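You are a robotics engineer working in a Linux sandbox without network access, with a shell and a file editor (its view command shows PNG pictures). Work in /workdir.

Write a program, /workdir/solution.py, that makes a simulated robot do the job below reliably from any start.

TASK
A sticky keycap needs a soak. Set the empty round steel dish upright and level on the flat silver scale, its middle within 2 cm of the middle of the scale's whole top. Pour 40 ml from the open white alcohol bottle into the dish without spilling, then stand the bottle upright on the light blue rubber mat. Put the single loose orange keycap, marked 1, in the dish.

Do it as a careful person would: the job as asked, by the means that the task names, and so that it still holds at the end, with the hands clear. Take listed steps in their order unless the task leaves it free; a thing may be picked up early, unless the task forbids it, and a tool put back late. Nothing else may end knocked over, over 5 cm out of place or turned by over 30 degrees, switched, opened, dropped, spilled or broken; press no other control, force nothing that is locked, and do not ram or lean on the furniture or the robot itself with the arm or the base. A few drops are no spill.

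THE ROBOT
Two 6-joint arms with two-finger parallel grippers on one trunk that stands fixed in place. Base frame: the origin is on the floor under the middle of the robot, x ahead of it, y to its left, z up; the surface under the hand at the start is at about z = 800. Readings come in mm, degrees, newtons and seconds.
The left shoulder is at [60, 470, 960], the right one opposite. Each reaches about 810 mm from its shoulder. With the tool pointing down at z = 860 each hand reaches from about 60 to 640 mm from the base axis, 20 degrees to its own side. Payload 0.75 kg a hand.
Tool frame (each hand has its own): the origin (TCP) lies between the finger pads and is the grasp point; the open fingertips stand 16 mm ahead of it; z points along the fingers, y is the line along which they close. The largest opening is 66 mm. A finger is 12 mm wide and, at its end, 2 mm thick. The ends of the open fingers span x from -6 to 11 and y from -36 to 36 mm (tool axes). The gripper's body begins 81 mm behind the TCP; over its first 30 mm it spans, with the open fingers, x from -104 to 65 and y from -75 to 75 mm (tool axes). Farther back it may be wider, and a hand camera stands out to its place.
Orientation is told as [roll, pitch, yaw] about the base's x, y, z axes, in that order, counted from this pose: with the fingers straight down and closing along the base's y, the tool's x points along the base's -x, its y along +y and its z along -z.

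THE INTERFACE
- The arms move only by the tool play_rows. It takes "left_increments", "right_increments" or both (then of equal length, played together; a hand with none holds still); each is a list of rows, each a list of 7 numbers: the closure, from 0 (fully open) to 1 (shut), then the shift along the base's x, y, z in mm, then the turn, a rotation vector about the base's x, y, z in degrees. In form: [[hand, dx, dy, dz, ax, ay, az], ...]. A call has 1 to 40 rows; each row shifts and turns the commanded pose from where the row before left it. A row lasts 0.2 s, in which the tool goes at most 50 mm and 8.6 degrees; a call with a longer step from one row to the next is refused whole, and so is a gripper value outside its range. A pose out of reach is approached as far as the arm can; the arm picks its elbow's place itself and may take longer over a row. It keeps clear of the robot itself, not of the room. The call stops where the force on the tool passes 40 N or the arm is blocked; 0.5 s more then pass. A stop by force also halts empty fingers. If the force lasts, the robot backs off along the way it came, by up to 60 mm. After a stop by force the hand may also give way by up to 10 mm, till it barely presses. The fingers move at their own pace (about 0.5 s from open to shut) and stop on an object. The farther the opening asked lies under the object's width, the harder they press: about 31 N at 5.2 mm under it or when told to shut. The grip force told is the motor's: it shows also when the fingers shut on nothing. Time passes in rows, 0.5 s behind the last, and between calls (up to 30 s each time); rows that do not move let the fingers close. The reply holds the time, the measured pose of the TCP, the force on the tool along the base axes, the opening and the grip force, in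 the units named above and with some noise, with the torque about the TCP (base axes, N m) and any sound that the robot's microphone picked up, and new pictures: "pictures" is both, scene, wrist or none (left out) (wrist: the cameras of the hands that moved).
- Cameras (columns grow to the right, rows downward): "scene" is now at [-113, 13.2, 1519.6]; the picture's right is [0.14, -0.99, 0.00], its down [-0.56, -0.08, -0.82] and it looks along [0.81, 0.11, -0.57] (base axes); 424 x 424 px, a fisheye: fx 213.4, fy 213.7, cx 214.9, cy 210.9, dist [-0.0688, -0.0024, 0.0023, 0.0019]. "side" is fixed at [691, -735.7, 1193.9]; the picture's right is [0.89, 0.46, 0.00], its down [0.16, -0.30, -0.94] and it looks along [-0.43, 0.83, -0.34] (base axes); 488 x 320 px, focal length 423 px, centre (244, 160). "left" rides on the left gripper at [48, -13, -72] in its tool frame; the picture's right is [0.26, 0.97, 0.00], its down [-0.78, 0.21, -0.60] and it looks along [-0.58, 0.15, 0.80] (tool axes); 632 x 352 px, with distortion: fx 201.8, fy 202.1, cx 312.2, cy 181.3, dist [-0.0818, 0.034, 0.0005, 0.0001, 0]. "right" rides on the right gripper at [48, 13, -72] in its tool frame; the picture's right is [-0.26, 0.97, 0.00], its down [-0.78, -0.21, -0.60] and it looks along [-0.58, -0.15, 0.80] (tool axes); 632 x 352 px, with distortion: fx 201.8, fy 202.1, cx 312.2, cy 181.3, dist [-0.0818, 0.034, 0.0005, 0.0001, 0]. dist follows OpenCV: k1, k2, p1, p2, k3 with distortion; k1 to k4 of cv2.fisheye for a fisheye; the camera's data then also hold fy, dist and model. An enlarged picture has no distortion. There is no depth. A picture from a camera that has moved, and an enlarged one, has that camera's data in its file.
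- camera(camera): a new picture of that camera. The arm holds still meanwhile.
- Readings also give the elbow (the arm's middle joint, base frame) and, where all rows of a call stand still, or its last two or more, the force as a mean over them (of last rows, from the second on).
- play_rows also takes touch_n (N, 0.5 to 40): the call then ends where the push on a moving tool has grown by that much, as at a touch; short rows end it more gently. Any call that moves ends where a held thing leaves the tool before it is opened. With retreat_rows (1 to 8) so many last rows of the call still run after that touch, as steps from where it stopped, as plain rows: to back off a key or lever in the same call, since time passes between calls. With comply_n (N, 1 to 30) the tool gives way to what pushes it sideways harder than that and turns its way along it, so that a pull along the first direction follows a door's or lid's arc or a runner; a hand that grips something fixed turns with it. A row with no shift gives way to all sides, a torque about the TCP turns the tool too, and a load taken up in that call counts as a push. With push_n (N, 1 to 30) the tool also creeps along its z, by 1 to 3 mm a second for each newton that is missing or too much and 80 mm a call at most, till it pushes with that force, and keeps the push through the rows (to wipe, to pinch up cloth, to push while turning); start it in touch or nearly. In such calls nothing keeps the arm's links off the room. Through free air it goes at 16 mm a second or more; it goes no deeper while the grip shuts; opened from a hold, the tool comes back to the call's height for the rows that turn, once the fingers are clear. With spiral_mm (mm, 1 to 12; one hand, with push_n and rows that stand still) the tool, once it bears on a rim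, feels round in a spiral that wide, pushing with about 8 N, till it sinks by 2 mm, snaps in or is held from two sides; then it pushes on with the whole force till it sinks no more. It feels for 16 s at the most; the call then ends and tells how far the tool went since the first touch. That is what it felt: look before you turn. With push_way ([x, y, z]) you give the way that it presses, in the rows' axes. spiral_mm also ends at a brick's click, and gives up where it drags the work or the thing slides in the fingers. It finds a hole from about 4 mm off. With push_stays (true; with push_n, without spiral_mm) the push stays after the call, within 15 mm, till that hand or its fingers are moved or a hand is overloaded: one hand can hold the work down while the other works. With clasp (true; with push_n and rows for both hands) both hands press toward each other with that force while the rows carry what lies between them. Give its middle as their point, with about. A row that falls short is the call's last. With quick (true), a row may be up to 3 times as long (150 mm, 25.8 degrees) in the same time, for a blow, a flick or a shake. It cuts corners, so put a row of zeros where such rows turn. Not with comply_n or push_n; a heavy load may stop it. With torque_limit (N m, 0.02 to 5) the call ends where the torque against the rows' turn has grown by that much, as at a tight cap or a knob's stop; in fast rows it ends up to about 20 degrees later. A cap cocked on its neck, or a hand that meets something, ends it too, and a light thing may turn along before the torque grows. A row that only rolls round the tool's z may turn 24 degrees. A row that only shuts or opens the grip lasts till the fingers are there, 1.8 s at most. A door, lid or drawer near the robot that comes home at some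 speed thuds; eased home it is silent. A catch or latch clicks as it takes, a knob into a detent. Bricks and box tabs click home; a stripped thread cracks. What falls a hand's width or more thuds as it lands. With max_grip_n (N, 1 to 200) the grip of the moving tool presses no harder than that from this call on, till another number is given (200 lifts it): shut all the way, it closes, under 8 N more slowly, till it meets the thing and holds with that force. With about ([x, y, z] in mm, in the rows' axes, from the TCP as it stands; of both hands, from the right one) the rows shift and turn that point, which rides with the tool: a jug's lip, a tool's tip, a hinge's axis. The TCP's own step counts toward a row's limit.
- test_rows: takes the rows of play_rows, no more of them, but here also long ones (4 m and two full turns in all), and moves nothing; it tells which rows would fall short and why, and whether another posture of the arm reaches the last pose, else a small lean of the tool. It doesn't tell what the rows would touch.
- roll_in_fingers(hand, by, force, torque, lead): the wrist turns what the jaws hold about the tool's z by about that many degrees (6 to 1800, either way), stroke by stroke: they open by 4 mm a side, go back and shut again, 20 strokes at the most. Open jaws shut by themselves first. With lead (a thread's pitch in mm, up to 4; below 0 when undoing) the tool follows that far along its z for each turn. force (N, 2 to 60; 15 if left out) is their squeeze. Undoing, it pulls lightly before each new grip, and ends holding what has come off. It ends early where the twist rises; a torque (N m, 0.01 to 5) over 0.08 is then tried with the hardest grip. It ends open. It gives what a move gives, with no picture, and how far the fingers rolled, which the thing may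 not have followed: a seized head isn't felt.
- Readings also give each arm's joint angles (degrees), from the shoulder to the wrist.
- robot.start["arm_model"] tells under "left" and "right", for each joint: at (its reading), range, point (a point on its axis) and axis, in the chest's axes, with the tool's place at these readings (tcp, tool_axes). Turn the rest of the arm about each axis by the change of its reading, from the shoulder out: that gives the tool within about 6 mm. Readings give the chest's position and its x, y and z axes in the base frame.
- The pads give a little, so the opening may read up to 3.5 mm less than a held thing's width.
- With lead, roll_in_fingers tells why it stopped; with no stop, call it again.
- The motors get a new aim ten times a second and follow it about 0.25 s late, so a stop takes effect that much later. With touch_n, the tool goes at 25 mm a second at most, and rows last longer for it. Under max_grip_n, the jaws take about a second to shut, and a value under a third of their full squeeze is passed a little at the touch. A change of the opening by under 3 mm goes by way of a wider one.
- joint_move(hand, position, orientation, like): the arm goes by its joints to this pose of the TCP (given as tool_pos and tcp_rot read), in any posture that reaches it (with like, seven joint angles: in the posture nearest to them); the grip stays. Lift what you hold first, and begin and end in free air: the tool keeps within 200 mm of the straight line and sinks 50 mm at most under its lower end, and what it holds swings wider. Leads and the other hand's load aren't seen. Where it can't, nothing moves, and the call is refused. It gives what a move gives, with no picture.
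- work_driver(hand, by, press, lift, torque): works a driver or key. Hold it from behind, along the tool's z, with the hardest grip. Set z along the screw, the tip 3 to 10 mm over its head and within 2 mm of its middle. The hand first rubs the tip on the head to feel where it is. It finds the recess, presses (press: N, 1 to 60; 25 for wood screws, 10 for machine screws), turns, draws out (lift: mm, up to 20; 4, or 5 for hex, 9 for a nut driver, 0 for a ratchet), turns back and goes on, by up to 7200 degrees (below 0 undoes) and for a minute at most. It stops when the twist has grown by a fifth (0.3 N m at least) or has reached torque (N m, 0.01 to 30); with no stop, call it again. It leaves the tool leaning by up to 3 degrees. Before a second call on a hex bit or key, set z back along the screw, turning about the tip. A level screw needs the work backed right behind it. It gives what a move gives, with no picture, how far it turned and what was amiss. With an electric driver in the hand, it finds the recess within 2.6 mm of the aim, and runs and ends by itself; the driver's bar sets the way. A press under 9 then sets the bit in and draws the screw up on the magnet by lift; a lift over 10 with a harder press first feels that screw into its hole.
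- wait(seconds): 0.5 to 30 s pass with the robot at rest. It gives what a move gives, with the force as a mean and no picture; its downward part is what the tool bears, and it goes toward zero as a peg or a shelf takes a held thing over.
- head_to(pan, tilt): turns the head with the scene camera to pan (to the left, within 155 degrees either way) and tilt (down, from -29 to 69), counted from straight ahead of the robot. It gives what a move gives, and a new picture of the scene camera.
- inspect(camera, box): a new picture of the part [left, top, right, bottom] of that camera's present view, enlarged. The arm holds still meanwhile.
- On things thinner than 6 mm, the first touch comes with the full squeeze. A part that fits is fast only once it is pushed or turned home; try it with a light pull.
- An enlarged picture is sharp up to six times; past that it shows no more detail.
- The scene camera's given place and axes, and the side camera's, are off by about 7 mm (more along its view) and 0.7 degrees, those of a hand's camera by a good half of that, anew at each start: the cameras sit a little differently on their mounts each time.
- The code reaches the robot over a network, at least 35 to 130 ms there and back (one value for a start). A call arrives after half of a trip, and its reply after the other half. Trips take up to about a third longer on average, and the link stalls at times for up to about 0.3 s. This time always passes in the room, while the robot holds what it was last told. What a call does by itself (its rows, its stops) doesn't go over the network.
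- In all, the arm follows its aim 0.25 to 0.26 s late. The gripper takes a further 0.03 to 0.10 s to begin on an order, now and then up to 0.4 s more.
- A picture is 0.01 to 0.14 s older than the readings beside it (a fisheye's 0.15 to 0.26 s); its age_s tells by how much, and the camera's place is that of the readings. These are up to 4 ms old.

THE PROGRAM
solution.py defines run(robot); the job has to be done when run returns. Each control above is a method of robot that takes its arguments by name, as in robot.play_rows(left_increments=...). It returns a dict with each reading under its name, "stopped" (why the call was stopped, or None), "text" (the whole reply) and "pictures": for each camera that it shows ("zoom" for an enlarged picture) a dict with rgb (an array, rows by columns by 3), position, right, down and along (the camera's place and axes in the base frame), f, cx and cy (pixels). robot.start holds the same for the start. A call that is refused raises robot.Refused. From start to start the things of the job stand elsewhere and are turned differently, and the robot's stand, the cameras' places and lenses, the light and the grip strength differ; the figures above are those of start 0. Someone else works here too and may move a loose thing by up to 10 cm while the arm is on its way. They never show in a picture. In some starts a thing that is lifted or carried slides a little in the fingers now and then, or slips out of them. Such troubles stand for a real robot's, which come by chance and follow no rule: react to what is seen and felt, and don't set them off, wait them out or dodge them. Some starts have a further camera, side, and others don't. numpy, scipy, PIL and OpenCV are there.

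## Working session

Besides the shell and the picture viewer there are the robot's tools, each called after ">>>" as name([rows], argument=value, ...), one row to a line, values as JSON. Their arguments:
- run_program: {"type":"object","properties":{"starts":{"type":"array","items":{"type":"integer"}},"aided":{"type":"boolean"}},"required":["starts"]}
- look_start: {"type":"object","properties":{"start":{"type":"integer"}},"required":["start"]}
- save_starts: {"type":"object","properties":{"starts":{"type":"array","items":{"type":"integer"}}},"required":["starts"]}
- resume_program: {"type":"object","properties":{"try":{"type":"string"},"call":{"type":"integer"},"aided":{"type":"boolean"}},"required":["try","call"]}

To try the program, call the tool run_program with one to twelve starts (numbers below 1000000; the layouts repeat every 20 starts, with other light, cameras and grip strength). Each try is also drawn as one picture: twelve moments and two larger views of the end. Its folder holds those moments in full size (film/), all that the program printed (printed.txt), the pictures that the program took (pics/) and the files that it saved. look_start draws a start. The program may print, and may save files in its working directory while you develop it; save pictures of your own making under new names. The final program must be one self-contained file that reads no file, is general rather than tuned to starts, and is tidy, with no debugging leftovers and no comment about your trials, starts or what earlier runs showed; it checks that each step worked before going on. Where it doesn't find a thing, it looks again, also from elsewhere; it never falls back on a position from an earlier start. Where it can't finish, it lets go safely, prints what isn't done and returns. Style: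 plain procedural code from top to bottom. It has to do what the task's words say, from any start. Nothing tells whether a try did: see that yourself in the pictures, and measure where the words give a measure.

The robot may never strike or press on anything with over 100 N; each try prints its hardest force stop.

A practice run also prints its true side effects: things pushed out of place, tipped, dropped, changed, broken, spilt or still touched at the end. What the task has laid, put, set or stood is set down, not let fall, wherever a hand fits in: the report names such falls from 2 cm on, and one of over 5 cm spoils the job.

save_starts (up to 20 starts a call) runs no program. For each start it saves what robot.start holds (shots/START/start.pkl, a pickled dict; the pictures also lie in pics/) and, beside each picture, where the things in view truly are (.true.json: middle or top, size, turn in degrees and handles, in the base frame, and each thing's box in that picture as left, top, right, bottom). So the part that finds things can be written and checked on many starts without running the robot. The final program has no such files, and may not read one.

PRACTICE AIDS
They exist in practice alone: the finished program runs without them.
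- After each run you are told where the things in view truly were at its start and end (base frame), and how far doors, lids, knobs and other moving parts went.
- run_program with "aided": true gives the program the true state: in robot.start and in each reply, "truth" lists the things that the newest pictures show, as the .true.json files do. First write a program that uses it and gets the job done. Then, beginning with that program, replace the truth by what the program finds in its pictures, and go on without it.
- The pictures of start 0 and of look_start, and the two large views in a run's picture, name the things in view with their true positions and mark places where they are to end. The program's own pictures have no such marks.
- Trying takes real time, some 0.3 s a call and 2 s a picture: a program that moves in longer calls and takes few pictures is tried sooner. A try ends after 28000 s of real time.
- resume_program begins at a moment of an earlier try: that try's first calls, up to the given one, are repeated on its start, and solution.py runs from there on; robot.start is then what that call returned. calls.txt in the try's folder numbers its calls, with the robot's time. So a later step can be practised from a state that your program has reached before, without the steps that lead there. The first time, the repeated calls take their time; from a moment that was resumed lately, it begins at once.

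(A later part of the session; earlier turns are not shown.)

View /workdir/dev/o.png

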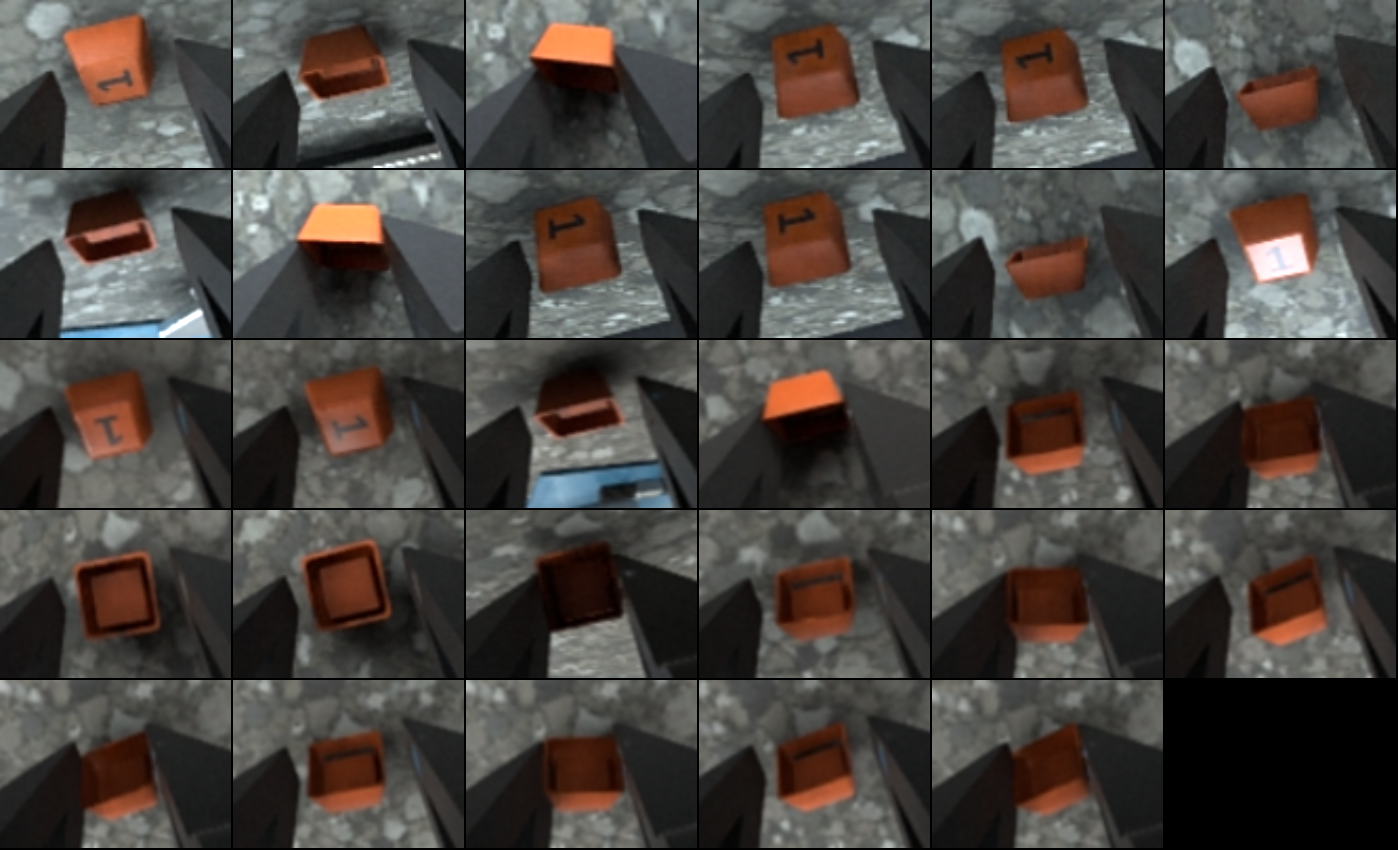

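```bash
cd /workdir; wc -l src/*.py; cat dev/build.sh; cat src/a_head.py
```

```text
  330 src/a_head.py
  250 src/b_find.py
  224 src/c_arm.py
  477 src/d_job.py
   17 src/z_debug.py
 1298 total
#!/bin/sh
cd /workdir
if [ "$1" = final ]; then cat src/[a-y]_*.py | grep -v '#DBG$' > solution.py; else cat src/*.py $1 > solution.py; fi
python3 -c "import ast;ast.parse(open('solution.py').read())" && wc -l solution.py
"""Soak a keycap: dish on the scale, 40 ml of alcohol into it, bottle on the mat, keycap in the dish.

The head camera maps the bench. The hand cameras find their own true places on that map by the
bench's speckles, which corrects the arms' readings. The scale's display meters the pour.
Lengths are in mm and angles in degrees. A pose is a 4 x 4 matrix in the base frame.
"""
import contextlib
import itertools
import time
from types import SimpleNamespace

import cv2
import numpy as np
from scipy.ndimage import map_coordinates
from scipy.optimize import least_squares
from scipy.spatial.transform import Rotation

STEPS = ["set the dish on the scale", "pour 40 ml", "stand the bottle on the mat", "put the keycap in the dish"]
GRAMS_TO_POUR = 40 * 0.786  # isopropyl alcohol
GRAMS_A_DEGREE = 4.7  # what leaves the bottle as it tips further

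BENCH = 800.0
SCALE_TOP = BENCH + 18
SCALE_SIZE = (217.0, 167.8)
DISPLAY_AT, DISPLAY_SIZE, DIGITS_AT = -85.5, (24.0, 61.0), -83.5
DIGIT_SHAPES = [
    "  .++.     ..+.     .++.     ..+.       .+.   .++++.    ..+.   .++++++.   .++.     .++.  ",
    " .#++#+   .+##.    +#++#+   +#++#+     .##+   +#++++   .+++#+  .+#####.  +#++#+   +#++#+ ",
    " ++. +#.  +++#.   .++. +#. .++  +#.    +##+   #+       +#. ++      .+#. .#+  +#. .#+ .+#.",
    ".#+  +#.  . +#.    ..  +#.  .   +#.   +++#+  .#+..    .#+          .#.   #+  +#. .#+  +#.",
    ".#+  .#.    +#.       .##     .+#+   .#..#+  .#####.  .#++++.     .#+    .#++#+  .#+  +#+",
    ".#+  .#+    +#.      .##.     +##.   ++ .#+  .++++##. .##++##.    +#.    .####+   +#++##+",
    ".#+  +#.    +#.     .##.      ..+#. +#...#+.      +#+ .#+  +#+   .#+    .#+  +#.  .++++#+",
    ".#+  +#.    +#.    .#+.    ...  +#+ +######+  .   .#+ .#+  .#+   +#+    .#+  .#+      +#.",
    " +#..##    .+#+.  .##+.... .#+..+#+ ....+#+. .#+..+#.  +#..+#.   +#.    .#+  +#+  ++..## ",
    " .####.  .+#####+ .######+  +####+.     .#+   +####+   .####+    ##.     +##+#+.  +####. ",
    "  .++.    .......  .......   .++.        ..    .++.     ..+.     ..       .++.     .+..  ",
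]
MAT_TOP = BENCH + 3
CARRY_HEIGHT = BENCH + 60
DISH_RADIUS, DISH_HEIGHT, DISH_FLOOR, DISH_FLARE = 35.3, 30.0, 3.0, 15.0
BOTTLE_HEIGHT, BOTTLE_WAIST, BOTTLE_RADIUS, NECK_RADIUS = 128.0, 65.0, 25.0, 11.0
RING_HEIGHT, RING_RADIUS = 111.0, 12.8
BOTTLE_PROFILE = [(6, 25), (88, 25), (96, 23), (109, 13.8), (113, 11), (127, 11)]
KEY_CORNERS = np.array([(x, y, z) for half, z in [(9, 0), (6.5, 9)] for x in (-half, half) for y in (-half, half)])
UPRIGHT, ON_ITS_SIDE, UPSIDE_DOWN = 0.0, 105.0, 180.0  # the tilts at which the keycap rests
FINGER_OUTLINE = [(14.3, 45.8, -10), (9.1, 34.4, 16), (9.1, 33, 16), (-0.7, 33, 16), (-10.6, 35.4, -14)]

SIDE = {"left": 1, "right": -1}
UPPER_ARM, FOREARM, HAND_LENGTH, UPPER_ARM_LEAN = 305.8, 300.0, 200.0, 11.23
JOINT_RANGE = np.array([[-175, -104, 32, -175, 2, -175], [175, 70, 178, 175, 126, 175]])  # the elbow stays bent
JOINT_PLAY = np.array([0.1, 1.1, 0.35, 0.05, 0.05, 0.05])
FULL_OPENING, FINGER_MIDDLE, FINGER_END = 66.0, 3.0, 16.0
FAST, STEADY, SLOW = 36.0, 20.0, 8.0  # mm a row

# For each thing: the distances at which the hand looks on its way, its opening then, its squeeze in newtons,
# and the least and most opening of a good grip.
GRIPS = {
    "dish": SimpleNamespace(stages=(90, 35, 0), wide=26, squeeze=200, least=1.2, most=9),
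    "bottle": SimpleNamespace(stages=(130, 65, 0), wide=FULL_OPENING, squeeze=200, least=36, most=54),
    "keycap": SimpleNamespace(stages=(80, 30, 0), wide=28, squeeze=12, least=6, most=26),
}

MAP_BOX = (170.0, -540.0, 790.0, 580.0)
MAP_STEP = 0.8
UP = np.array([0.0, 0.0, 1.0])
FINGERS_DOWN = np.diag([-1.0, 1.0, -1.0])


# ---------------------------------------------------------------- geometry

def turn(vector):
    """The matrix of a rotation vector."""
    return cv2.Rodrigues(np.radians(np.asarray(vector, float)))[0]


def turn_vector(matrix):
    return Rotation.from_matrix(matrix).as_rotvec(degrees=True)


def unit(vector):
    return vector / np.linalg.norm(vector, axis=-1, keepdims=True)


def heading(angle):
    """The level direction at this angle from the base's x."""
    angle = np.radians(angle)
    return np.stack([np.cos(angle), np.sin(angle), 0 * angle], -1)


def bearing(vector):
    return np.degrees(np.arctan2(vector[1], vector[0]))


def at(point, height):
    return np.array([point[0], point[1], height], float)


def apart(a, b):
    """The level distance of two points."""
    return float(np.hypot(a[0] - b[0], a[1] - b[1]))


def pose_of(place, axes=np.eye(3)):
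    pose = np.eye(4)
    pose[:3, :3], pose[:3, 3] = axes, place
    return pose


def moved(pose, shift):
    return pose_of(pose[:3, 3] + shift, pose[:3, :3])


def backed(pose, distance):
    return moved(pose, -distance * pose[:3, 2])


def step_between(start, end):
    """The shift and the turn that lead from one pose to another."""
    return np.r_[end[:3, 3] - start[:3, 3], turn_vector(end[:3, :3] @ start[:3, :3].T)]


def aim(azimuth, lean, roll=0):
    """The tool's axes: rolled about the vertical, then leant so that the fingers point toward azimuth."""
    return turn(UP * azimuth) @ turn([0, -lean, 0]) @ turn(UP * roll) @ FINGERS_DOWN


def lattice(*axes):
    return np.array(list(itertools.product(*axes)), float)


def neighbours(leads, step, counts):
    """All values within so many steps of any of the leads."""
    steps = step * lattice(*[np.arange(-count, count + 1) for count in counts])
    return np.unique((leads[:, None] + steps).reshape(-1, len(counts)).round(3), axis=0)


def climb(score, start, span, rounds=4, count=7):
    """The best values near start, by ever finer lattices; score rates many at once."""
    best, span = np.asarray(start, float), np.asarray(span, float)
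    for _ in range(rounds):
        tries = best + lattice(*[np.linspace(-s, s, count) for s in span])
        scores = score(tries)
        best, span = tries[np.argmax(scores)], span * 2.4 / (count - 1)
    return best, float(scores.max())


# ---------------------------------------------------------------- cameras

def view_of(picture):
    axes = np.array([picture["right"], picture["down"], picture["along"]], float).T
    return dict(rgb=picture["rgb"].astype(np.float32), place=np.array(picture["position"], float),
                axes=Rotation.from_matrix(axes).as_matrix(), model=picture.get("model"), dist=picture.get("dist"),
                f=np.array([picture["f"], picture.get("fy", picture["f"])]),
                centre=np.array([picture["cx"], picture["cy"]]) - 0.5)


def shifted(view, error):
    """The view with its camera shifted by error[:3] and turned by error[3:]."""
    return dict(view, place=view["place"] + error[:3], axes=turn(error[3:]) @ view["axes"])


def project(view, points):
    local = (np.asarray(points, float) - view["place"]) @ view["axes"]
    xy = local[..., :2] / np.maximum(local[..., 2:], 1e-3)
    k = view["dist"]
    if view["model"] == "fisheye":
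        r = np.linalg.norm(xy, axis=-1, keepdims=True) + 1e-9
        t = np.arctan(r)
        xy = xy * t * (1 + k[0] * t ** 2 + k[1] * t ** 4 + k[2] * t ** 6 + k[3] * t ** 8) / r
    elif view["model"] == "radial":
        x, y = np.clip(xy[..., 0], -4, 4), np.clip(xy[..., 1], -4, 4)
        rr = x * x + y * y
        gain = 1 + k[0] * rr + k[1] * rr ** 2 + k[4] * rr ** 3
        xy = np.stack([x * gain + 2 * k[2] * x * y + k[3] * (rr + 2 * x * x),
                       y * gain + 2 * k[3] * x * y + k[2] * (rr + 2 * y * y)], -1)
    return xy * view["f"] + view["centre"]


def rays(view, pixels):
    xy = (np.asarray(pixels, float) - view["centre"]) / view["f"]
    if view["model"] == "radial":
        xy = cv2.undistortPointsIter(xy.reshape(-1, 1, 2), np.eye(3), np.array(view["dist"], float), None, None,
                                     (cv2.TERM_CRITERIA_COUNT, 15, 0)).reshape(xy.shape)
    return np.concatenate([xy, np.ones_like(xy[..., :1])], -1) @ view["axes"].T


def on_level(view, directions, height):
    """Where rays of this view meet a level plane."""
    return view["place"] + directions * (height - view["place"][2]) / np.minimum(directions[..., 2:], -1e-3)


def sample(image, pixels):
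    return map_coordinates(image, [pixels[..., 1], pixels[..., 0]], order=1)


def inside(view, pixels):
    """How many pixels these places lie within the picture's border."""
    rows, columns = view["rgb"].shape[:2]
    return np.minimum(pixels, [columns - 1, rows - 1] - pixels).min(-1)


def paint(views, points):
    """The colours that the views show at a 2-D array of points; black where none sees them."""
    total, weights = np.zeros(points.shape, np.float32), np.zeros(points.shape[:2], np.float32)
    for view in views:
        pixels = project(view, points).astype(np.float32)
        weight = np.clip(inside(view, pixels), 0, 30).astype(np.float32)
        total += cv2.remap(view["rgb"], pixels, None, cv2.INTER_LINEAR) * weight[..., None]
        weights += weight
    return total / np.maximum(weights, 1e-6)[..., None]


def from_above(views, height, box=MAP_BOX, step=MAP_STEP):
    """A level plane as seen from above (rows along x, columns along y), and each pixel's place."""
    x, y = np.meshgrid(np.arange(box[0], box[2], step), np.arange(box[1], box[3], step), indexing="ij")
    points = np.dstack([x, y, np.full_like(x, height)])
    return paint(views, points), points


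def around(point, reach):
    return point[0] - reach, point[1] - reach, point[0] + reach, point[1] + reach


def blur(image, sigma):
    return cv2.GaussianBlur(image, (0, 0), sigma)


def correlate(image, kernel):
    return cv2.filter2D(image, -1, kernel, borderType=cv2.BORDER_CONSTANT)


def brightness(rgb):
    return np.log(rgb.mean(-1) + 8)


def slopes(image, sigma):
    image = blur(image, sigma)
    return cv2.Sobel(image, cv2.CV_32F, 1, 0) / 8, cv2.Sobel(image, cv2.CV_32F, 0, 1) / 8


def edge_field(rgb, sigma):
    """Edges of either sign as a complex field: twice their angle, and a strength of up to 1."""
    gx, gy = slopes(np.log(rgb + 8), sigma)
    field = ((gx + 1j * gy) ** 2).mean(-1)
    return field / (np.abs(field) + (0.02 / sigma) ** 2)


def outline_score(field, pixels):
    """How well lines (..., points, 2) lie on edges of their own direction, from -1 to 1."""
    along = np.gradient(pixels, axis=-2)
    along = along[..., 0] + 1j * along[..., 1]
    return -(sample(field, pixels) * np.conj(along) ** 2 / (np.abs(along) ** 2 + 1e-9)).real.mean(-1)


def best_view(views, point):
    return max(views, key=lambda view: inside(view, project(view, point)))


# ---------------------------------------------------------------- where the cameras truly are

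def speckles(grey):
    level = np.log(grey + 8)
    return blur(level, 0.7) - blur(level, 4)


def expected_picture(view, bench_map):
    """The mapped bench top as this view should show it."""
    rows, columns = view["rgb"].shape[:2]
    coarse = np.dstack(np.meshgrid(np.arange(columns // 2), np.arange(rows // 2))) * 2 + 0.5
    directions = cv2.resize(rays(view, coarse), (2 * columns, 2 * rows))
    cells = (on_level(view, directions, BENCH)[..., 1::-1] - MAP_BOX[1::-1]) / MAP_STEP
    fine = cv2.remap(bench_map, cells.astype(np.float32), None, cv2.INTER_LINEAR)
    return cv2.resize(fine, (columns, rows), interpolation=cv2.INTER_AREA)


def match_patches(expected, seen, reach, half, least):
    """Pairs of pixels where a patch of the expected picture is found in the seen one."""
    pattern, padded = speckles(expected), np.pad(speckles(seen), reach)
    pairs = []
    for y in range(half, seen.shape[0] - half - 1, 14):
        for x in range(half, seen.shape[1] - half - 1, 14):
            window = np.s_[y - half:y + half + 1, x - half:x + half + 1]
            if expected[window].min() < 5 or pattern[window].std() < 0.012:
                continue
            area = padded[y - half:y + half + 1 + 2 * reach, x - half:x + half + 1 + 2 * reach]
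            fit = cv2.matchTemplate(area, pattern[window], cv2.TM_CCOEFF_NORMED)
            _, peak, _, (i, j) = cv2.minMaxLoc(fit)
            if peak > least and 0 < i < 2 * reach and 0 < j < 2 * reach:
                dx = (fit[j, i - 1] - fit[j, i + 1]) / (2 * (fit[j, i - 1] + fit[j, i + 1] - 2 * peak) - 1e-9)
                dy = (fit[j - 1, i] - fit[j + 1, i]) / (2 * (fit[j - 1, i] + fit[j + 1, i] - 2 * peak) - 1e-9)
                pairs.append((x, y, x + i - reach + dx, y + j - reach + dy))
    return np.array(pairs).reshape(-1, 4)


def locate_view(view, bench_map):
    """The view with its camera where the bench's speckles put it, or None."""
    error, seen = np.zeros(6), view["rgb"].mean(-1)
    for reach, half, least in [(45, 12, 0.45), (7, 10, 0.55), (3, 10, 0.6)]:
        guess = shifted(view, error)
        pairs = match_patches(expected_picture(guess, bench_map), seen, reach, half, least)
        if len(pairs) < 12:
            return None
        points, pixels = on_level(guess, rays(guess, pairs[:, :2]), BENCH), pairs[:, 2:]
        flat = rays(dict(view, axes=np.eye(3)), pixels)[:, :2]
        homography, agree = cv2.findHomography(points[:, :2], flat, cv2.RANSAC, 0.012 if reach > 7 else 0.006,
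                                               maxIters=5000)
        if homography is None:
            return None
        points, pixels = points[agree[:, 0] > 0], pixels[agree[:, 0] > 0]
        error = least_squares(lambda e: np.r_[(project(shifted(view, e), points) - pixels).ravel(),
                                              e[:3] / 60, e[3:] / 15], error, loss="soft_l1", f_scale=0.5).x
    misses = np.linalg.norm(project(shifted(view, error), points) - pixels, axis=1)
    plausible = np.linalg.norm(error[:3]) < 70 and np.linalg.norm(error[3:]) < 14
    return shifted(view, error) if plausible and (misses < 0.8).sum() >= 25 else None


def mount_shift(view):
    """How far a hand camera sits from its given place, by the open fingers' outlines, and the fit's quality."""
    corners = np.array(FINGER_OUTLINE)
    edges = np.vstack([np.linspace(corners[i], corners[i + 1], n + 2)[1:-1] for i, n in [(0, 20), (2, 10), (3, 20)]])
    leads = np.zeros((1, 3))
    for sigma, step, count in [(2.5, 2, 8), (1.5, 0.8, 2), (0.8, 0.2, 2)]:
        level, tries, scores = blur(brightness(view["rgb"]), sigma), neighbours(leads, step, [count] * 3), 0
        for side in (1, -1):
            pixels = project(view, edges * [1, side, 1] - tries[:, None])
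            outward = unit(np.gradient(pixels, axis=1))[..., ::-1] * [-side, side] * sigma
            scores += np.tanh((sample(level, pixels + outward) - sample(level, pixels - outward)) / 0.6).mean(1) / 2
        leads = tries[np.argsort(-scores)[:40]]
    return leads[0], scores.max()
```

```bash
cd /workdir; cat src/b_find.py
```

```text
# ---------------------------------------------------------------- finding the things

def scale_points(scale, local):
    """Points given on the scale's top (x away from its display, y to the left) in the base frame."""
    local = np.asarray(local, float)
    return at(scale, SCALE_TOP) + local[..., :1] * heading(scale[2]) + local[..., 1:2] * heading(scale[2] + 90)


def on_scale(scale, points):
    local = (points[..., :3] - at(scale, 0)) @ turn(UP * scale[2])
    return np.all(np.abs(local[..., :2]) < np.array(SCALE_SIZE) / 2, axis=-1)


def find_scale(views):
    """The scale's middle and heading (x, y, angle): a bright slab with a dark display at one end."""
    step = 3.0
    rgb, points = from_above(views, SCALE_TOP, step=step)
    level = np.clip(brightness(rgb) - np.median(brightness(rgb[rgb.any(-1)])), 0, 0.6) / 0.6
    level *= rgb.min(-1) > 0.68 * rgb.max(-1)
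    x, y = np.mgrid[-50:51, -50:51] * step
    found = (0, None)
    for angle in range(0, 360, 5):
        along, across = np.tensordot([heading(angle)[:2], heading(angle + 90)[:2]], [x, y], 1)
        beyond = np.maximum(abs(along) - SCALE_SIZE[0] / 2, abs(across) - SCALE_SIZE[1] / 2)
        display = (abs(along - DISPLAY_AT) < DISPLAY_SIZE[0] / 2) & (abs(across) < DISPLAY_SIZE[1] / 2)
        slab, border = (beyond < 0) & (beyond > -15), (beyond > 0) & (beyond < 12)
        kernel = slab / slab.sum() - border / border.sum() - 0.15 * display / display.sum()
        _, score, _, (j, i) = cv2.minMaxLoc(correlate(level, kernel))
        if score > found[0]:
            found = (score, np.r_[points[i, j, :2], angle])
    return found[1] if found[0] > 0.4 else None


def fit_scale(views, scale, loose):
    """Refines the scale by its edges. With loose, its known size also tells the camera's error."""
    places, outward = [], []
    for axis, side in itertools.product((0, 1), (1, -1)):
        out = side * np.eye(2)[axis]
        for t in np.arange(-SCALE_SIZE[1 - axis] / 2 + 22, SCALE_SIZE[1 - axis] / 2 - 20, 4):
            places.append(out * SCALE_SIZE[axis] / 2 + t * np.eye(2)[1 - axis])
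            outward.append(out)
    places, outward = np.array(places), np.array(outward)
    values = np.r_[scale, np.zeros(6)]
    for reach in (14, 4, 2):
        offsets = np.arange(-reach, reach, 0.25)
        points = scale_points(values[:3], places[:, None] + outward[:, None] * offsets[:, None])
        grey = paint([shifted(view, values[3:]) for view in views], points).mean(-1)
        fall = -np.gradient(cv2.GaussianBlur(grey, (9, 1), 2), axis=1)
        edges = points[np.arange(len(places)), fall.argmax(1)]
        directions = (edges - views[0]["place"] - values[3:6]) @ turn(values[6:])

        def misses(v):
            seen = on_level(shifted(views[0], v[3:]), directions @ turn(v[6:]).T, SCALE_TOP)
            normals = scale_points(v[:3], outward) - at(v, SCALE_TOP)
            miss = ((seen - scale_points(v[:3], places)) * normals).sum(1)
            return np.r_[miss, v[3:] / ([1, 1, 7, 0.7, 0.7, 0.1] if loose else 1e-4)]

        fit = least_squares(misses, values, loss="cauchy", f_scale=reach / 6)
        values = fit.x
    good = np.mean(np.abs(fit.fun[:len(places)]) < 1) > 0.55
    return (values[:3], values[3:]) if good else (None, None)


def find_dish(views, floor, box=MAP_BOX, least=0.55):
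    """The middle of the foot of the dish, standing upright at this height, or None."""
    rgb, points = from_above(views, floor + DISH_HEIGHT, box, 1.0)
    field = edge_field(rgb, 1.0)
    y, x = np.mgrid[-40:41, -40:41]
    sectors = []
    for middle in range(0, 360, 60):
        band = np.exp(-(np.hypot(x, y) - DISH_RADIUS) ** 2 / 2) * (np.cos(np.arctan2(y, x) - np.radians(middle)) > 0.86)
        kernel = band * np.exp(2j * np.arctan2(y, x)) / band.sum()
        sectors.append(correlate(field.real, kernel.real) + correlate(field.imag, kernel.imag))
    colourless = (rgb.min(-1) > 0.6 * rgb.max(-1)).astype(np.float32)
    score = np.sort(sectors, axis=0)[1:4].mean(0) * cv2.blur(colourless, (45, 45))
    _, quality, _, (j, i) = cv2.minMaxLoc(score)
    rim = heading(np.arange(0, 360, 3))[:, 1::-1] * DISH_RADIUS
    (dj, di), _ = climb(lambda tries: outline_score(field, tries[:, None] + rim + [j, i]), [0, 0], [1.5, 1.5], 2)
    DEBUG.update(dish=round(quality, 2), last=round(quality, 2))  #DBG
    return at(points[i, j] + [di, dj, 0], floor) if quality > least else None


def blueness(rgb):
    return (rgb[..., 2] - rgb[..., :2].mean(-1)) / (rgb.sum(-1) + 30)


def bottle_scores(view, feet, axes, sigma):
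    """Rates poses of the bottle by its outline, mouth, foot and blue ring."""
    field, blue = edge_field(view["rgb"], sigma), blur(blueness(view["rgb"]), sigma)
    heights = np.arange(BOTTLE_PROFILE[0][0], BOTTLE_PROFILE[-1][0], 3.0)
    radii = np.interp(heights, *np.transpose(BOTTLE_PROFILE))
    arc, circle = heading(np.linspace(-70, 70, 13)).T[:2], heading(np.arange(0, 360, 15)).T[:2]
    feet, axes = feet[:, None], axes[:, None]
    rise = ((view["place"] - feet) * axes).sum(-1)
    toward = view["place"] - feet - rise[..., None] * axes
    distance, toward = np.linalg.norm(toward, axis=-1), unit(toward)
    across = np.cross(axes, toward)

    def pixels(*values):
        height, radius, cos, sin = (np.asarray(value)[..., None] for value in values)
        return project(view, feet + height * axes + radius * (cos * toward + sin * across))

    cos = np.clip((radii + np.gradient(radii, heights) * (rise - heights)) / distance, -0.8, 0.8)
    sides = sum(outline_score(field, pixels(heights, radii, cos, s * np.sqrt(1 - cos ** 2))) for s in (1, -1))
    mouth = outline_score(field, pixels(BOTTLE_HEIGHT, NECK_RADIUS - 1, *circle))
    foot = outline_score(field, pixels(1.5, BOTTLE_RADIUS - 1, *arc))
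    ring, neck, slope = (sample(blue, pixels(RING_HEIGHT + rise, radius, *arc))
                         for rise, radius in [(0, RING_RADIUS), (7, NECK_RADIUS), (-7, RING_RADIUS + 3.5)])
    return 0.25 * sides + 0.1 * (mouth + foot) + 0.4 * np.tanh((ring - np.maximum(neck, slope)) / 0.1).mean(-1)


def fit_bottle(views, pose, spans):
    """The bottle's pose near a guess, and the fit's quality.

    Spans bound the search: three shifts of its ring, and its leans toward x and y, all in its own axes.
    """
    leads, ring = np.zeros((1, 5)), pose[:3] @ [0, 0, RING_HEIGHT, 1]
    stages = [(2, [99, 99, 99, 0, 0]), (2, [2, 2, 2, 99, 99]), (1, 1), (1, 1), (0.5, 0.5)]
    for step, limits in stages:
        tries = neighbours(leads, step, np.round(np.minimum(spans, limits) / step))
        axes = unit(np.c_[np.radians(tries[:, 3:]), np.ones(len(tries))]) @ pose[:3, :3].T
        feet = ring + tries[:, :3] @ pose[:3, :3].T - RING_HEIGHT * axes
        sigmas = [max(0.8, 0.5 * step * view["f"][0] / np.linalg.norm(ring - view["place"])) for view in views]
        scores = np.mean([bottle_scores(view, feet, axes, sigma) for view, sigma in zip(views, sigmas)], axis=0)
        leads = tries[np.argsort(-scores)[:16]]
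    return pose_of(feet[scores.argmax()], pose[:3, :3] @ turn([-leads[0, 4], leads[0, 3], 0])), scores.max()


def find_bottle(views, floor, box=MAP_BOX):
    """The foot of the upright bottle, or None. Thin blue lines are tried as its ring."""
    rgb, points = from_above(views, floor + RING_HEIGHT, box)
    lines = cv2.morphologyEx(blur(blueness(rgb), 0.8), cv2.MORPH_TOPHAT, np.ones((9, 9), np.uint8))
    y, x = np.mgrid[-24:25, -24:25] * MAP_STEP
    band = np.exp(-(np.hypot(x, y) - RING_RADIUS) ** 2 / 4)
    rings = correlate(lines, band / band.sum())
    fits = []
    for _ in range(5):
        _, _, _, (j, i) = cv2.minMaxLoc(rings)
        cv2.circle(rings, (j, i), 30, 0, -1)
        fits.append(fit_bottle([best_view(views, points[i, j])], pose_of(at(points[i, j], floor)), [6, 6, 0, 0, 0]))
    pose, quality = max(fits, key=lambda fit: fit[1])
    DEBUG.update(bottle=[round(float(f[1]), 2) for f in fits])  #DBG
    return pose[:3, 3] if quality > 0.45 else None


def orangeness(rgb):
    red, green, blue = np.moveaxis(rgb, -1, 0)
    return np.minimum(red - 1.15 * green, 2.5 * (green - blue)) / (red + 20)


def resting(place, axes):
    """The pose of the keycap's open side when it is turned so, with its lowest corner at this place's height."""
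    return pose_of(place - UP * (KEY_CORNERS @ axes[2]).min(), axes)


def keycap_pose(keycap):
    return resting(keycap[:3], turn(UP * keycap[3]) @ turn([0, keycap[4], 0]))


def fit_keycap(view, middle, tilts):
    """The keycap near a guess, and by how many mm its outline misses that of the orange patch."""
    centre, mm = project(view, middle + UP * 5), np.linalg.norm(view["place"] - middle) / view["f"][0]
    half = int(24 / mm) + 4
    patch = cv2.resize(cv2.getRectSubPix(view["rgb"], (2 * half + 1,) * 2, tuple(centre)), (192, 192))
    count, labels, stats, _ = cv2.connectedComponentsWithStats(np.uint8(orangeness(blur(patch, 1)) > 0.06))
    if count < 2:
        return None, np.inf
    pixels = np.argwhere(labels == 1 + stats[1:, cv2.CC_STAT_AREA].argmax())[:, ::-1]
    ways = heading(np.arange(0, 360, 15))[:, :2].T
    extents = (((pixels - 95.5) * (2 * half + 1) / 192 + centre) @ ways).max(0)
    fits = []
    for tilt, angle in itertools.product(tilts, range(0, 360, 45)):
        def misses(v):
            pose = keycap_pose(np.array([v[0], v[1], middle[2], v[2], tilt]))
            outline = (project(view, KEY_CORNERS @ pose[:3, :3].T + pose[:3, 3]) @ ways).max(0)
            return np.r_[(outline - extents) * mm + v[3], v[3]]

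        if angle < 90 or tilt == ON_ITS_SIDE:
            fit = least_squares(misses, [middle[0], middle[1], angle, 0], x_scale=[1, 1, 6, 1], ftol=1e-3)
            fits.append((np.array([*fit.x[:2], middle[2], fit.x[2], tilt]), np.sqrt(np.mean(fit.fun ** 2))))
    DEBUG.update(keyfits=[round(float(min([f[1] for f in fits if f[0][4] == t], default=9)), 2) for t in (0, 105, 180)])  #DBG
    return min(fits, key=lambda fit: fit[1])


def find_keycap(views, floor, box=MAP_BOX, tilts=(UPRIGHT, ON_ITS_SIDE, UPSIDE_DOWN)):
    """The lone orange keycap (x, y, height of its ground, heading, tilt toward that heading), or None."""
    rgb, points = from_above(views, floor + 5, box)
    mask = cv2.morphologyEx(np.uint8(orangeness(blur(rgb, 0.8)) > 0.1), cv2.MORPH_CLOSE, np.ones((5, 5)))
    count, labels, stats, _ = cv2.connectedComponentsWithStats(mask)
    fits = []
    for label in range(1, count):
        if 90 < stats[label, cv2.CC_STAT_AREA] * MAP_STEP ** 2 < 900:
            middle = points[labels == label].mean(0)
            fits.append(fit_keycap(best_view(views, middle), at(middle, floor), tilts))
    DEBUG.update(keycap=[round(float(f[1]), 2) for f in fits], last=([round(float(f[1]), 2) for f in fits], DEBUG.get("keyfits")))  #DBG
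    keycap, miss = min(fits, key=lambda fit: fit[1], default=(None, np.inf))
    return keycap if miss < 1.5 else None


def keycap_in_dish(views, dish):
    """Whether a reddish patch lies within the rim; the liquid dulls the keycap's orange."""
    rgb, points = from_above(views, dish[2] + DISH_HEIGHT, around(dish, DISH_RADIUS))
    red, green, _ = blur(rgb, 1.0)[np.linalg.norm((points - dish)[..., :2], axis=-1) < DISH_RADIUS - 2].T
    redness = (red - green) / (red + green + 20)
    LOG("redness", [int((redness > np.median(redness) + t).sum() * MAP_STEP ** 2) for t in (0.03, 0.06, 0.1)])  #DBG
    return (redness > np.median(redness) + 0.06).sum() * MAP_STEP ** 2 > 60


def mat_room(views):
    """Places on the light blue mat, and how much bare mat lies around each."""
    step = 2.0
    rgb, points = from_above(views, MAT_TOP, step=step)
    rgb = blur(rgb, 0.8)
    rgb = rgb / np.median(rgb[rgb.min(-1) > 5], axis=0)
    red, green, blue = np.moveaxis(rgb, -1, 0)
    mask = np.uint8((blue > 1.3 * red) & (green > 1.15 * red) & (blue > 1.05 * green) & (blue > 1.1))
    count, labels, stats, _ = cv2.connectedComponentsWithStats(mask)
    if count < 2 or stats[1:, cv2.CC_STAT_AREA].max() * step ** 2 < 15000:
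        return None
    mat = np.uint8(labels == 1 + stats[1:, cv2.CC_STAT_AREA].argmax())
    room = cv2.distanceTransform(cv2.morphologyEx(mat, cv2.MORPH_CLOSE, np.ones((3, 3))), cv2.DIST_L2, 5) * step
    DEBUG.update(mat=room)  #DBG
    return points[room > 0], room[room > 0]


def on_mat(mat, foot):
    outline = cv2.boxPoints(cv2.minAreaRect(np.float32(mat[0][:, :2])))
    return cv2.pointPolygonTest(outline, (float(foot[0]), float(foot[1])), True) > BOTTLE_RADIUS - 5


def digit_cell(view, scale, middle, size):
    """The darkness of the display around the place of one digit."""
    x, y = np.meshgrid(np.arange(21, -22, -1) * size / 2, np.arange(17, -18, -1) * size / 2, indexing="ij")
    return -blur(brightness(paint([view], scale_points(scale, np.dstack([x + DIGITS_AT, y + middle])))), 1.0)


def read_display(view, scale):
    """The grams that the scale shows, or None."""
    ink = np.float32([[" .+#".index(mark) for mark in row] for row in DIGIT_SHAPES])
    shapes = [cv2.resize(ink[:, 9 * digit:9 * digit + 8], (24, 33)) for digit in range(10)]
    for size, middles in [(0.9, [20.5, 9.6, -1.3]), (1, [16.3, 4.3]), (1, [10.3])]:
        cells = [digit_cell(view, scale, middle, size) for middle in middles]
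        fits = np.array([[cv2.matchTemplate(cell, shape, cv2.TM_CCOEFF_NORMED).max() for shape in shapes]
                         for cell in cells])
        DEBUG.update(fits=np.sort(fits, axis=1)[:, -2:])  #DBG
        if fits.max(1).min() > 0.8:
            return int("".join(map(str, fits.argmax(1))))
    return None
```

```bash
cd /workdir; cat src/c_arm.py
```

```text
# ---------------------------------------------------------------- the arms

def shoulder(hand):
    return np.array([60.0, 470.0 * SIDE[hand], 960.0])


def joints_at(hand, pose):
    """The six joint angles for a pose of the tool, with the elbow up."""
    reach = backed(pose, HAND_LENGTH)[:3, 3] - shoulder(hand)
    span, slope = np.linalg.norm(reach), bearing([reach[2], np.hypot(reach[0], reach[1])])
    upper, fore = (slope + sign * np.degrees(np.arccos(np.clip((a * a + span * span - b * b) / (2 * a * span), -1, 1)))
                   for sign, a, b in [(-1, UPPER_ARM, FOREARM), (1, FOREARM, UPPER_ARM)])
    wrist = Rotation.from_matrix((turn(UP * bearing(reach)) @ turn([0, fore, 0])).T @ pose[:3, :3])
    pitch = upper - UPPER_ARM_LEAN
    return np.r_[bearing(reach), pitch, fore - pitch, wrist.as_euler("ZYZ", degrees=True)]


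def pose_at(hand, joints):
    upper, fore = (turn(UP * joints[0]) @ turn([0, joints[1] + angle, 0]) for angle in (UPPER_ARM_LEAN, joints[2]))
    axes = fore @ Rotation.from_euler("ZYZ", joints[3:], degrees=True).as_matrix()
    return pose_of(shoulder(hand) + (UPPER_ARM * upper + FOREARM * fore + HAND_LENGTH * axes)[:, 2], axes)


def joint_room(hand, poses):
    """The least angle that a joint has to spare along these poses."""
    joints = np.array([joints_at(hand, pose) for pose in poses])
    return min((joints - JOINT_RANGE[0]).min(), (JOINT_RANGE[1] - joints).min())


def in_reach(bot, hand, path):
    """Whether the robot finds that the tool can go through these poses, even if they lay a little nearer to it."""
    poses = [true_pose(bot, hand)] + [moved(pose, [-10, 0, -4]) for pose in path]
    rows = [[0, *map(float, step_between(start, end))] for start, end in zip(poses, poses[1:])]
    text = bot.robot.test_rows(**{hand + "_increments": rows})["text"]
    if "fall short" in text: LOG("test", text[:200])  #DBG
    return "fall short" not in text


def easiest(bot, hand, choices, path_of):
    """The first of the choices whose path is in reach and leaves the joints ample room, or else the roomiest."""
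    ranked = sorted(choices, key=lambda choice: -min(12, joint_room(hand, path_of(choice))))
    return next((choice for choice in ranked[:20] if in_reach(bot, hand, path_of(choice))), ranked[0])


def read_pose(reply, hand):
    axes = Rotation.from_euler("xyz", reply[hand + "_tcp_rot"], degrees=True).as_matrix() @ FINGERS_DOWN
    return pose_of(reply[hand + "_tool_pos"], axes)


def true_pose(bot, hand):
    arm = bot.arms[hand]
    return moved(read_pose(bot.reply, hand) @ arm.twist, arm.offset)


def correct(bot, hand, pose):
    """Takes this pose as the tool's true one."""
    arm, read = bot.arms[hand], read_pose(bot.reply, hand)
    arm.offset = pose[:3, 3] - read[:3, 3]
    arm.twist = pose_of(np.zeros(3), read[:3, :3].T @ pose[:3, :3])


def opening(bot, hand):
    return bot.reply[hand + "_gripper_width"]


def eased(start, end, pace):
    """Shares of the way, one a row, that begin and end gently."""
    step = step_between(start, end)
    count = int(1.6 * max(np.linalg.norm(step[:3]), 5 * np.linalg.norm(step[3:])) / pace) + 2
    return (1 - np.cos(np.pi * np.arange(1, count + 1) / count)) / 2


def line(start, end, pace):
    step = step_between(start, end)
    return [pose_of(start[:3, 3] + share * step[:3], turn(share * step[3:]) @ start[:3, :3])
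            for share in eased(start, end, pace)]


def play(bot, hand, steps, **options):
    rows = [[bot.arms[hand].closure, *map(float, step)] for step in steps]
    for first in range(0, len(rows), 40):
        bot.reply = bot.robot.play_rows(**{hand + "_increments": rows[first:first + 40]}, **options)
        if bot.reply["stopped"]:
            raise RuntimeError(f"the {hand} arm was stopped: {bot.reply['stopped']}")


def follow(bot, hand, path):
    """Moves the tool through true poses. A joint that changes its way is led on through its play."""
    arm = bot.arms[hand]
    last = read_pose(bot.reply, hand)
    joints, first_slack, steps = joints_at(hand, last), arm.slack, []
    for pose in path:
        ahead = joints_at(hand, moved(pose, -arm.offset) @ arm.twist.T)
        arm.slack = np.clip(arm.slack + 5 * (ahead - joints), -JOINT_PLAY, JOINT_PLAY)
        command = pose_at(hand, ahead + arm.slack - first_slack)
        step = step_between(last, command)
        parts = int(max(np.linalg.norm(step[:3]) / 48, np.linalg.norm(step[3:]) / 8.4)) + 1
        steps += [step / parts] * parts
        joints, last = ahead, command
    before = joints_at(hand, read_pose(bot.reply, hand))  #DBG
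    play(bot, hand, steps + [np.zeros(6)])
    if not hasattr(arm, "cmd"): arm.cmd = read_pose(bot.robot.start, hand)  #DBG
    for step in steps: arm.cmd = pose_of(arm.cmd[:3, 3] + step[:3], turn(step[3:]) @ arm.cmd[:3, :3])  #DBG
    SAVE("move", hand=hand, before=before, cmd=joints_at(hand, arm.cmd), got=joints_at(hand, read_pose(bot.reply, hand)), want=joints, slack=arm.slack, width=opening(bot, hand), rows=len(steps))  #DBG
    LOG(hand, "t", bot.reply["time"], "rows", len(steps), "to", path[-1][:3, 3], "miss", step_between(path[-1], true_pose(bot, hand)), "F", np.array(bot.reply[hand + "_wrist_force"]), "j", joints.round(), "w", opening(bot, hand), repr(bot.reply["text"][-400:]) if "short" in bot.reply["text"] else "")  #DBG
    if np.linalg.norm(true_pose(bot, hand)[:3, 3] - path[-1][:3, 3]) > 45:
        raise RuntimeError(f"the {hand} arm fell short")


def go(bot, hand, pose, pace=STEADY, within=np.inf):
    """Moves the tool straight to a pose, and corrects it till it is within so many mm."""
    for _ in range(5):
        follow(bot, hand, line(true_pose(bot, hand), pose, pace))
        if np.linalg.norm(true_pose(bot, hand)[:3, 3] - pose[:3, 3]) < within:
            break


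def raised(hand, pose):
    """The pose lifted above all things, and drawn toward the shoulder as far as the arm's length asks."""
    pose = moved(pose, UP * max(0, BENCH + 200 - pose[2, 3]))
    reach = backed(pose, HAND_LENGTH)[:3, 3] - shoulder(hand)
    excess = np.hypot(reach[0], reach[1]) - np.sqrt(max(0, 570 ** 2 - reach[2] ** 2))
    return moved(pose, -max(0, excess) * heading(bearing(reach)))


def swing(bot, hand, pose):
    """Moves the empty hand to a pose: up, over all things by its joints, and down."""
    start = true_pose(bot, hand)
    high = [raised(hand, end) for end in (start, pose)]
    first, second = (joints_at(hand, end) for end in high)
    over = [pose_at(hand, first + share * (second - first)) for share in eased(*high, FAST)]
    LOG("swing lowest", min((p[:3] @ np.array([[0, 0, 16, 1], [0, 75, -80, 1], [0, -75, -80, 1], [65, 0, -72, 1], [-104, 0, -88, 1]]).T)[2].min() for p in over), "room", joint_room(hand, line(start, high[0], FAST) + line(high[1], pose, FAST)))  #DBG
    follow(bot, hand, line(start, high[0], FAST) + over + line(high[1], pose, FAST))


def park(bot, hand):
    swing(bot, hand, pose_of([250, 480 * SIDE[hand], 1120], FINGERS_DOWN))


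def set_fingers(bot, hand, width, **options):
    bot.arms[hand].closure = float(np.clip(1 - width / FULL_OPENING, 0, 1))
    play(bot, hand, np.zeros((3, 6)), **options)
    LOG(hand, "fingers", width, opening(bot, hand), bot.reply[hand + "_gripper_force"])  #DBG


# ---------------------------------------------------------------- looking

def carried(view, pose):
    return dict(view, place=pose[:3, :3] @ view["place"] + pose[:3, 3], axes=pose[:3, :3] @ view["axes"])


def in_tool_frame(bot, hand, picture):
    view = carried(view_of(picture), np.linalg.inv(read_pose(bot.reply, hand)))
    return dict(view, place=view["place"] + bot.arms[hand].mount)


def hand_view(bot, hand):
    """A new view of the hand's camera, in the tool's frame."""
    play(bot, hand, np.zeros((1, 6)), pictures="wrist")
    bot.truth = bot.reply.get("truth", [])  #DBG
    return in_tool_frame(bot, hand, bot.reply["pictures"][hand])


def look(bot, hand):
    """A new view of the hand's camera. Where it shows enough of the bench, it corrects the arm's reading."""
    own = hand_view(bot, hand)
    arm = bot.arms[hand]  #DBG
    located = locate_view(carried(own, true_pose(bot, hand)), bot.bench_map)
    before = true_pose(bot, hand)  #DBG
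    if located is not None:
        axes = located["axes"] @ own["axes"].T
        correct(bot, hand, pose_of(located["place"] - axes @ own["place"], axes))
    LOG(hand, "look", "LOST" if located is None else step_between(before, true_pose(bot, hand)), "offset", arm.offset, turn_vector(arm.twist[:3, :3]))  #DBG
    SAVE("look", hand=hand, view=carried(own, true_pose(bot, hand)), pose=true_pose(bot, hand), truth=bot.truth, found=located is not None, read=read_pose(bot.reply, hand))  #DBG
    return carried(own, true_pose(bot, hand))


def enlarge(bot, camera, view, point, half):
    """An enlarged picture of a camera, so many pixels of its view around a point."""
    u, v = np.clip(project(view, point), half, np.array(view["rgb"].shape[1::-1]) - half).astype(int).tolist()
    reply = bot.robot.inspect(camera=camera, box=[u - half, v - half, u + half, v + half])
    bot.truth = reply.get("truth", [])  #DBG
    return reply["pictures"]["zoom"]


def close_look(bot, hand, point, reach):
    """An enlarged view of the hand's camera, so many mm around a point."""
    view = look(bot, hand)
    half = int(np.clip(reach * view["f"][0] / np.linalg.norm(point - view["place"]), 30, 170))
    return carried(in_tool_frame(bot, hand, enlarge(bot, hand, view, point, half)), true_pose(bot, hand))


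def head_view(bot, point, half):
    return shifted(view_of(enlarge(bot, "scene", bot.scene, point, half)), bot.head_error)


def bench_views(bot):
    return [head_view(bot, [x, y, BENCH], 36) for x in (300, 560) for y in range(-440, 441, 220)]


def survey(bot):
    """Parks the arms, learns how the cameras sit and maps the bench."""
    for hand, arm in bot.arms.items():
        park(bot, hand)
        shift, quality = mount_shift(hand_view(bot, hand))
        if quality > 0.35:
            arm.mount += shift
        LOG(hand, "mount", shift, quality)  #DBG
    for pan, tilt in [(0, 52), (10, 45), (-10, 58)]:
        bot.reply = bot.robot.head_to(pan=pan, tilt=tilt)
        bot.scene = view_of(bot.reply["pictures"]["scene"])
        views = bench_views(bot)
        scale = find_scale(views)
        scale, error = (None, None) if scale is None else fit_scale(views, scale, True)
        if scale is not None:
            bot.scale, bot.head_error, bot.views = scale, error, [shifted(view, error) for view in views]
            bot.bench_map = from_above(bot.views, BENCH)[0].mean(-1)
            LOG("scale", scale, error)  #DBG
            bot.base_truth = bot.reply.get("truth", [])  #DBG
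            SAVE("survey", views=bot.views, scale=scale, truth=bot.base_truth)  #DBG
            return
    raise RuntimeError("the scale was not found")
```

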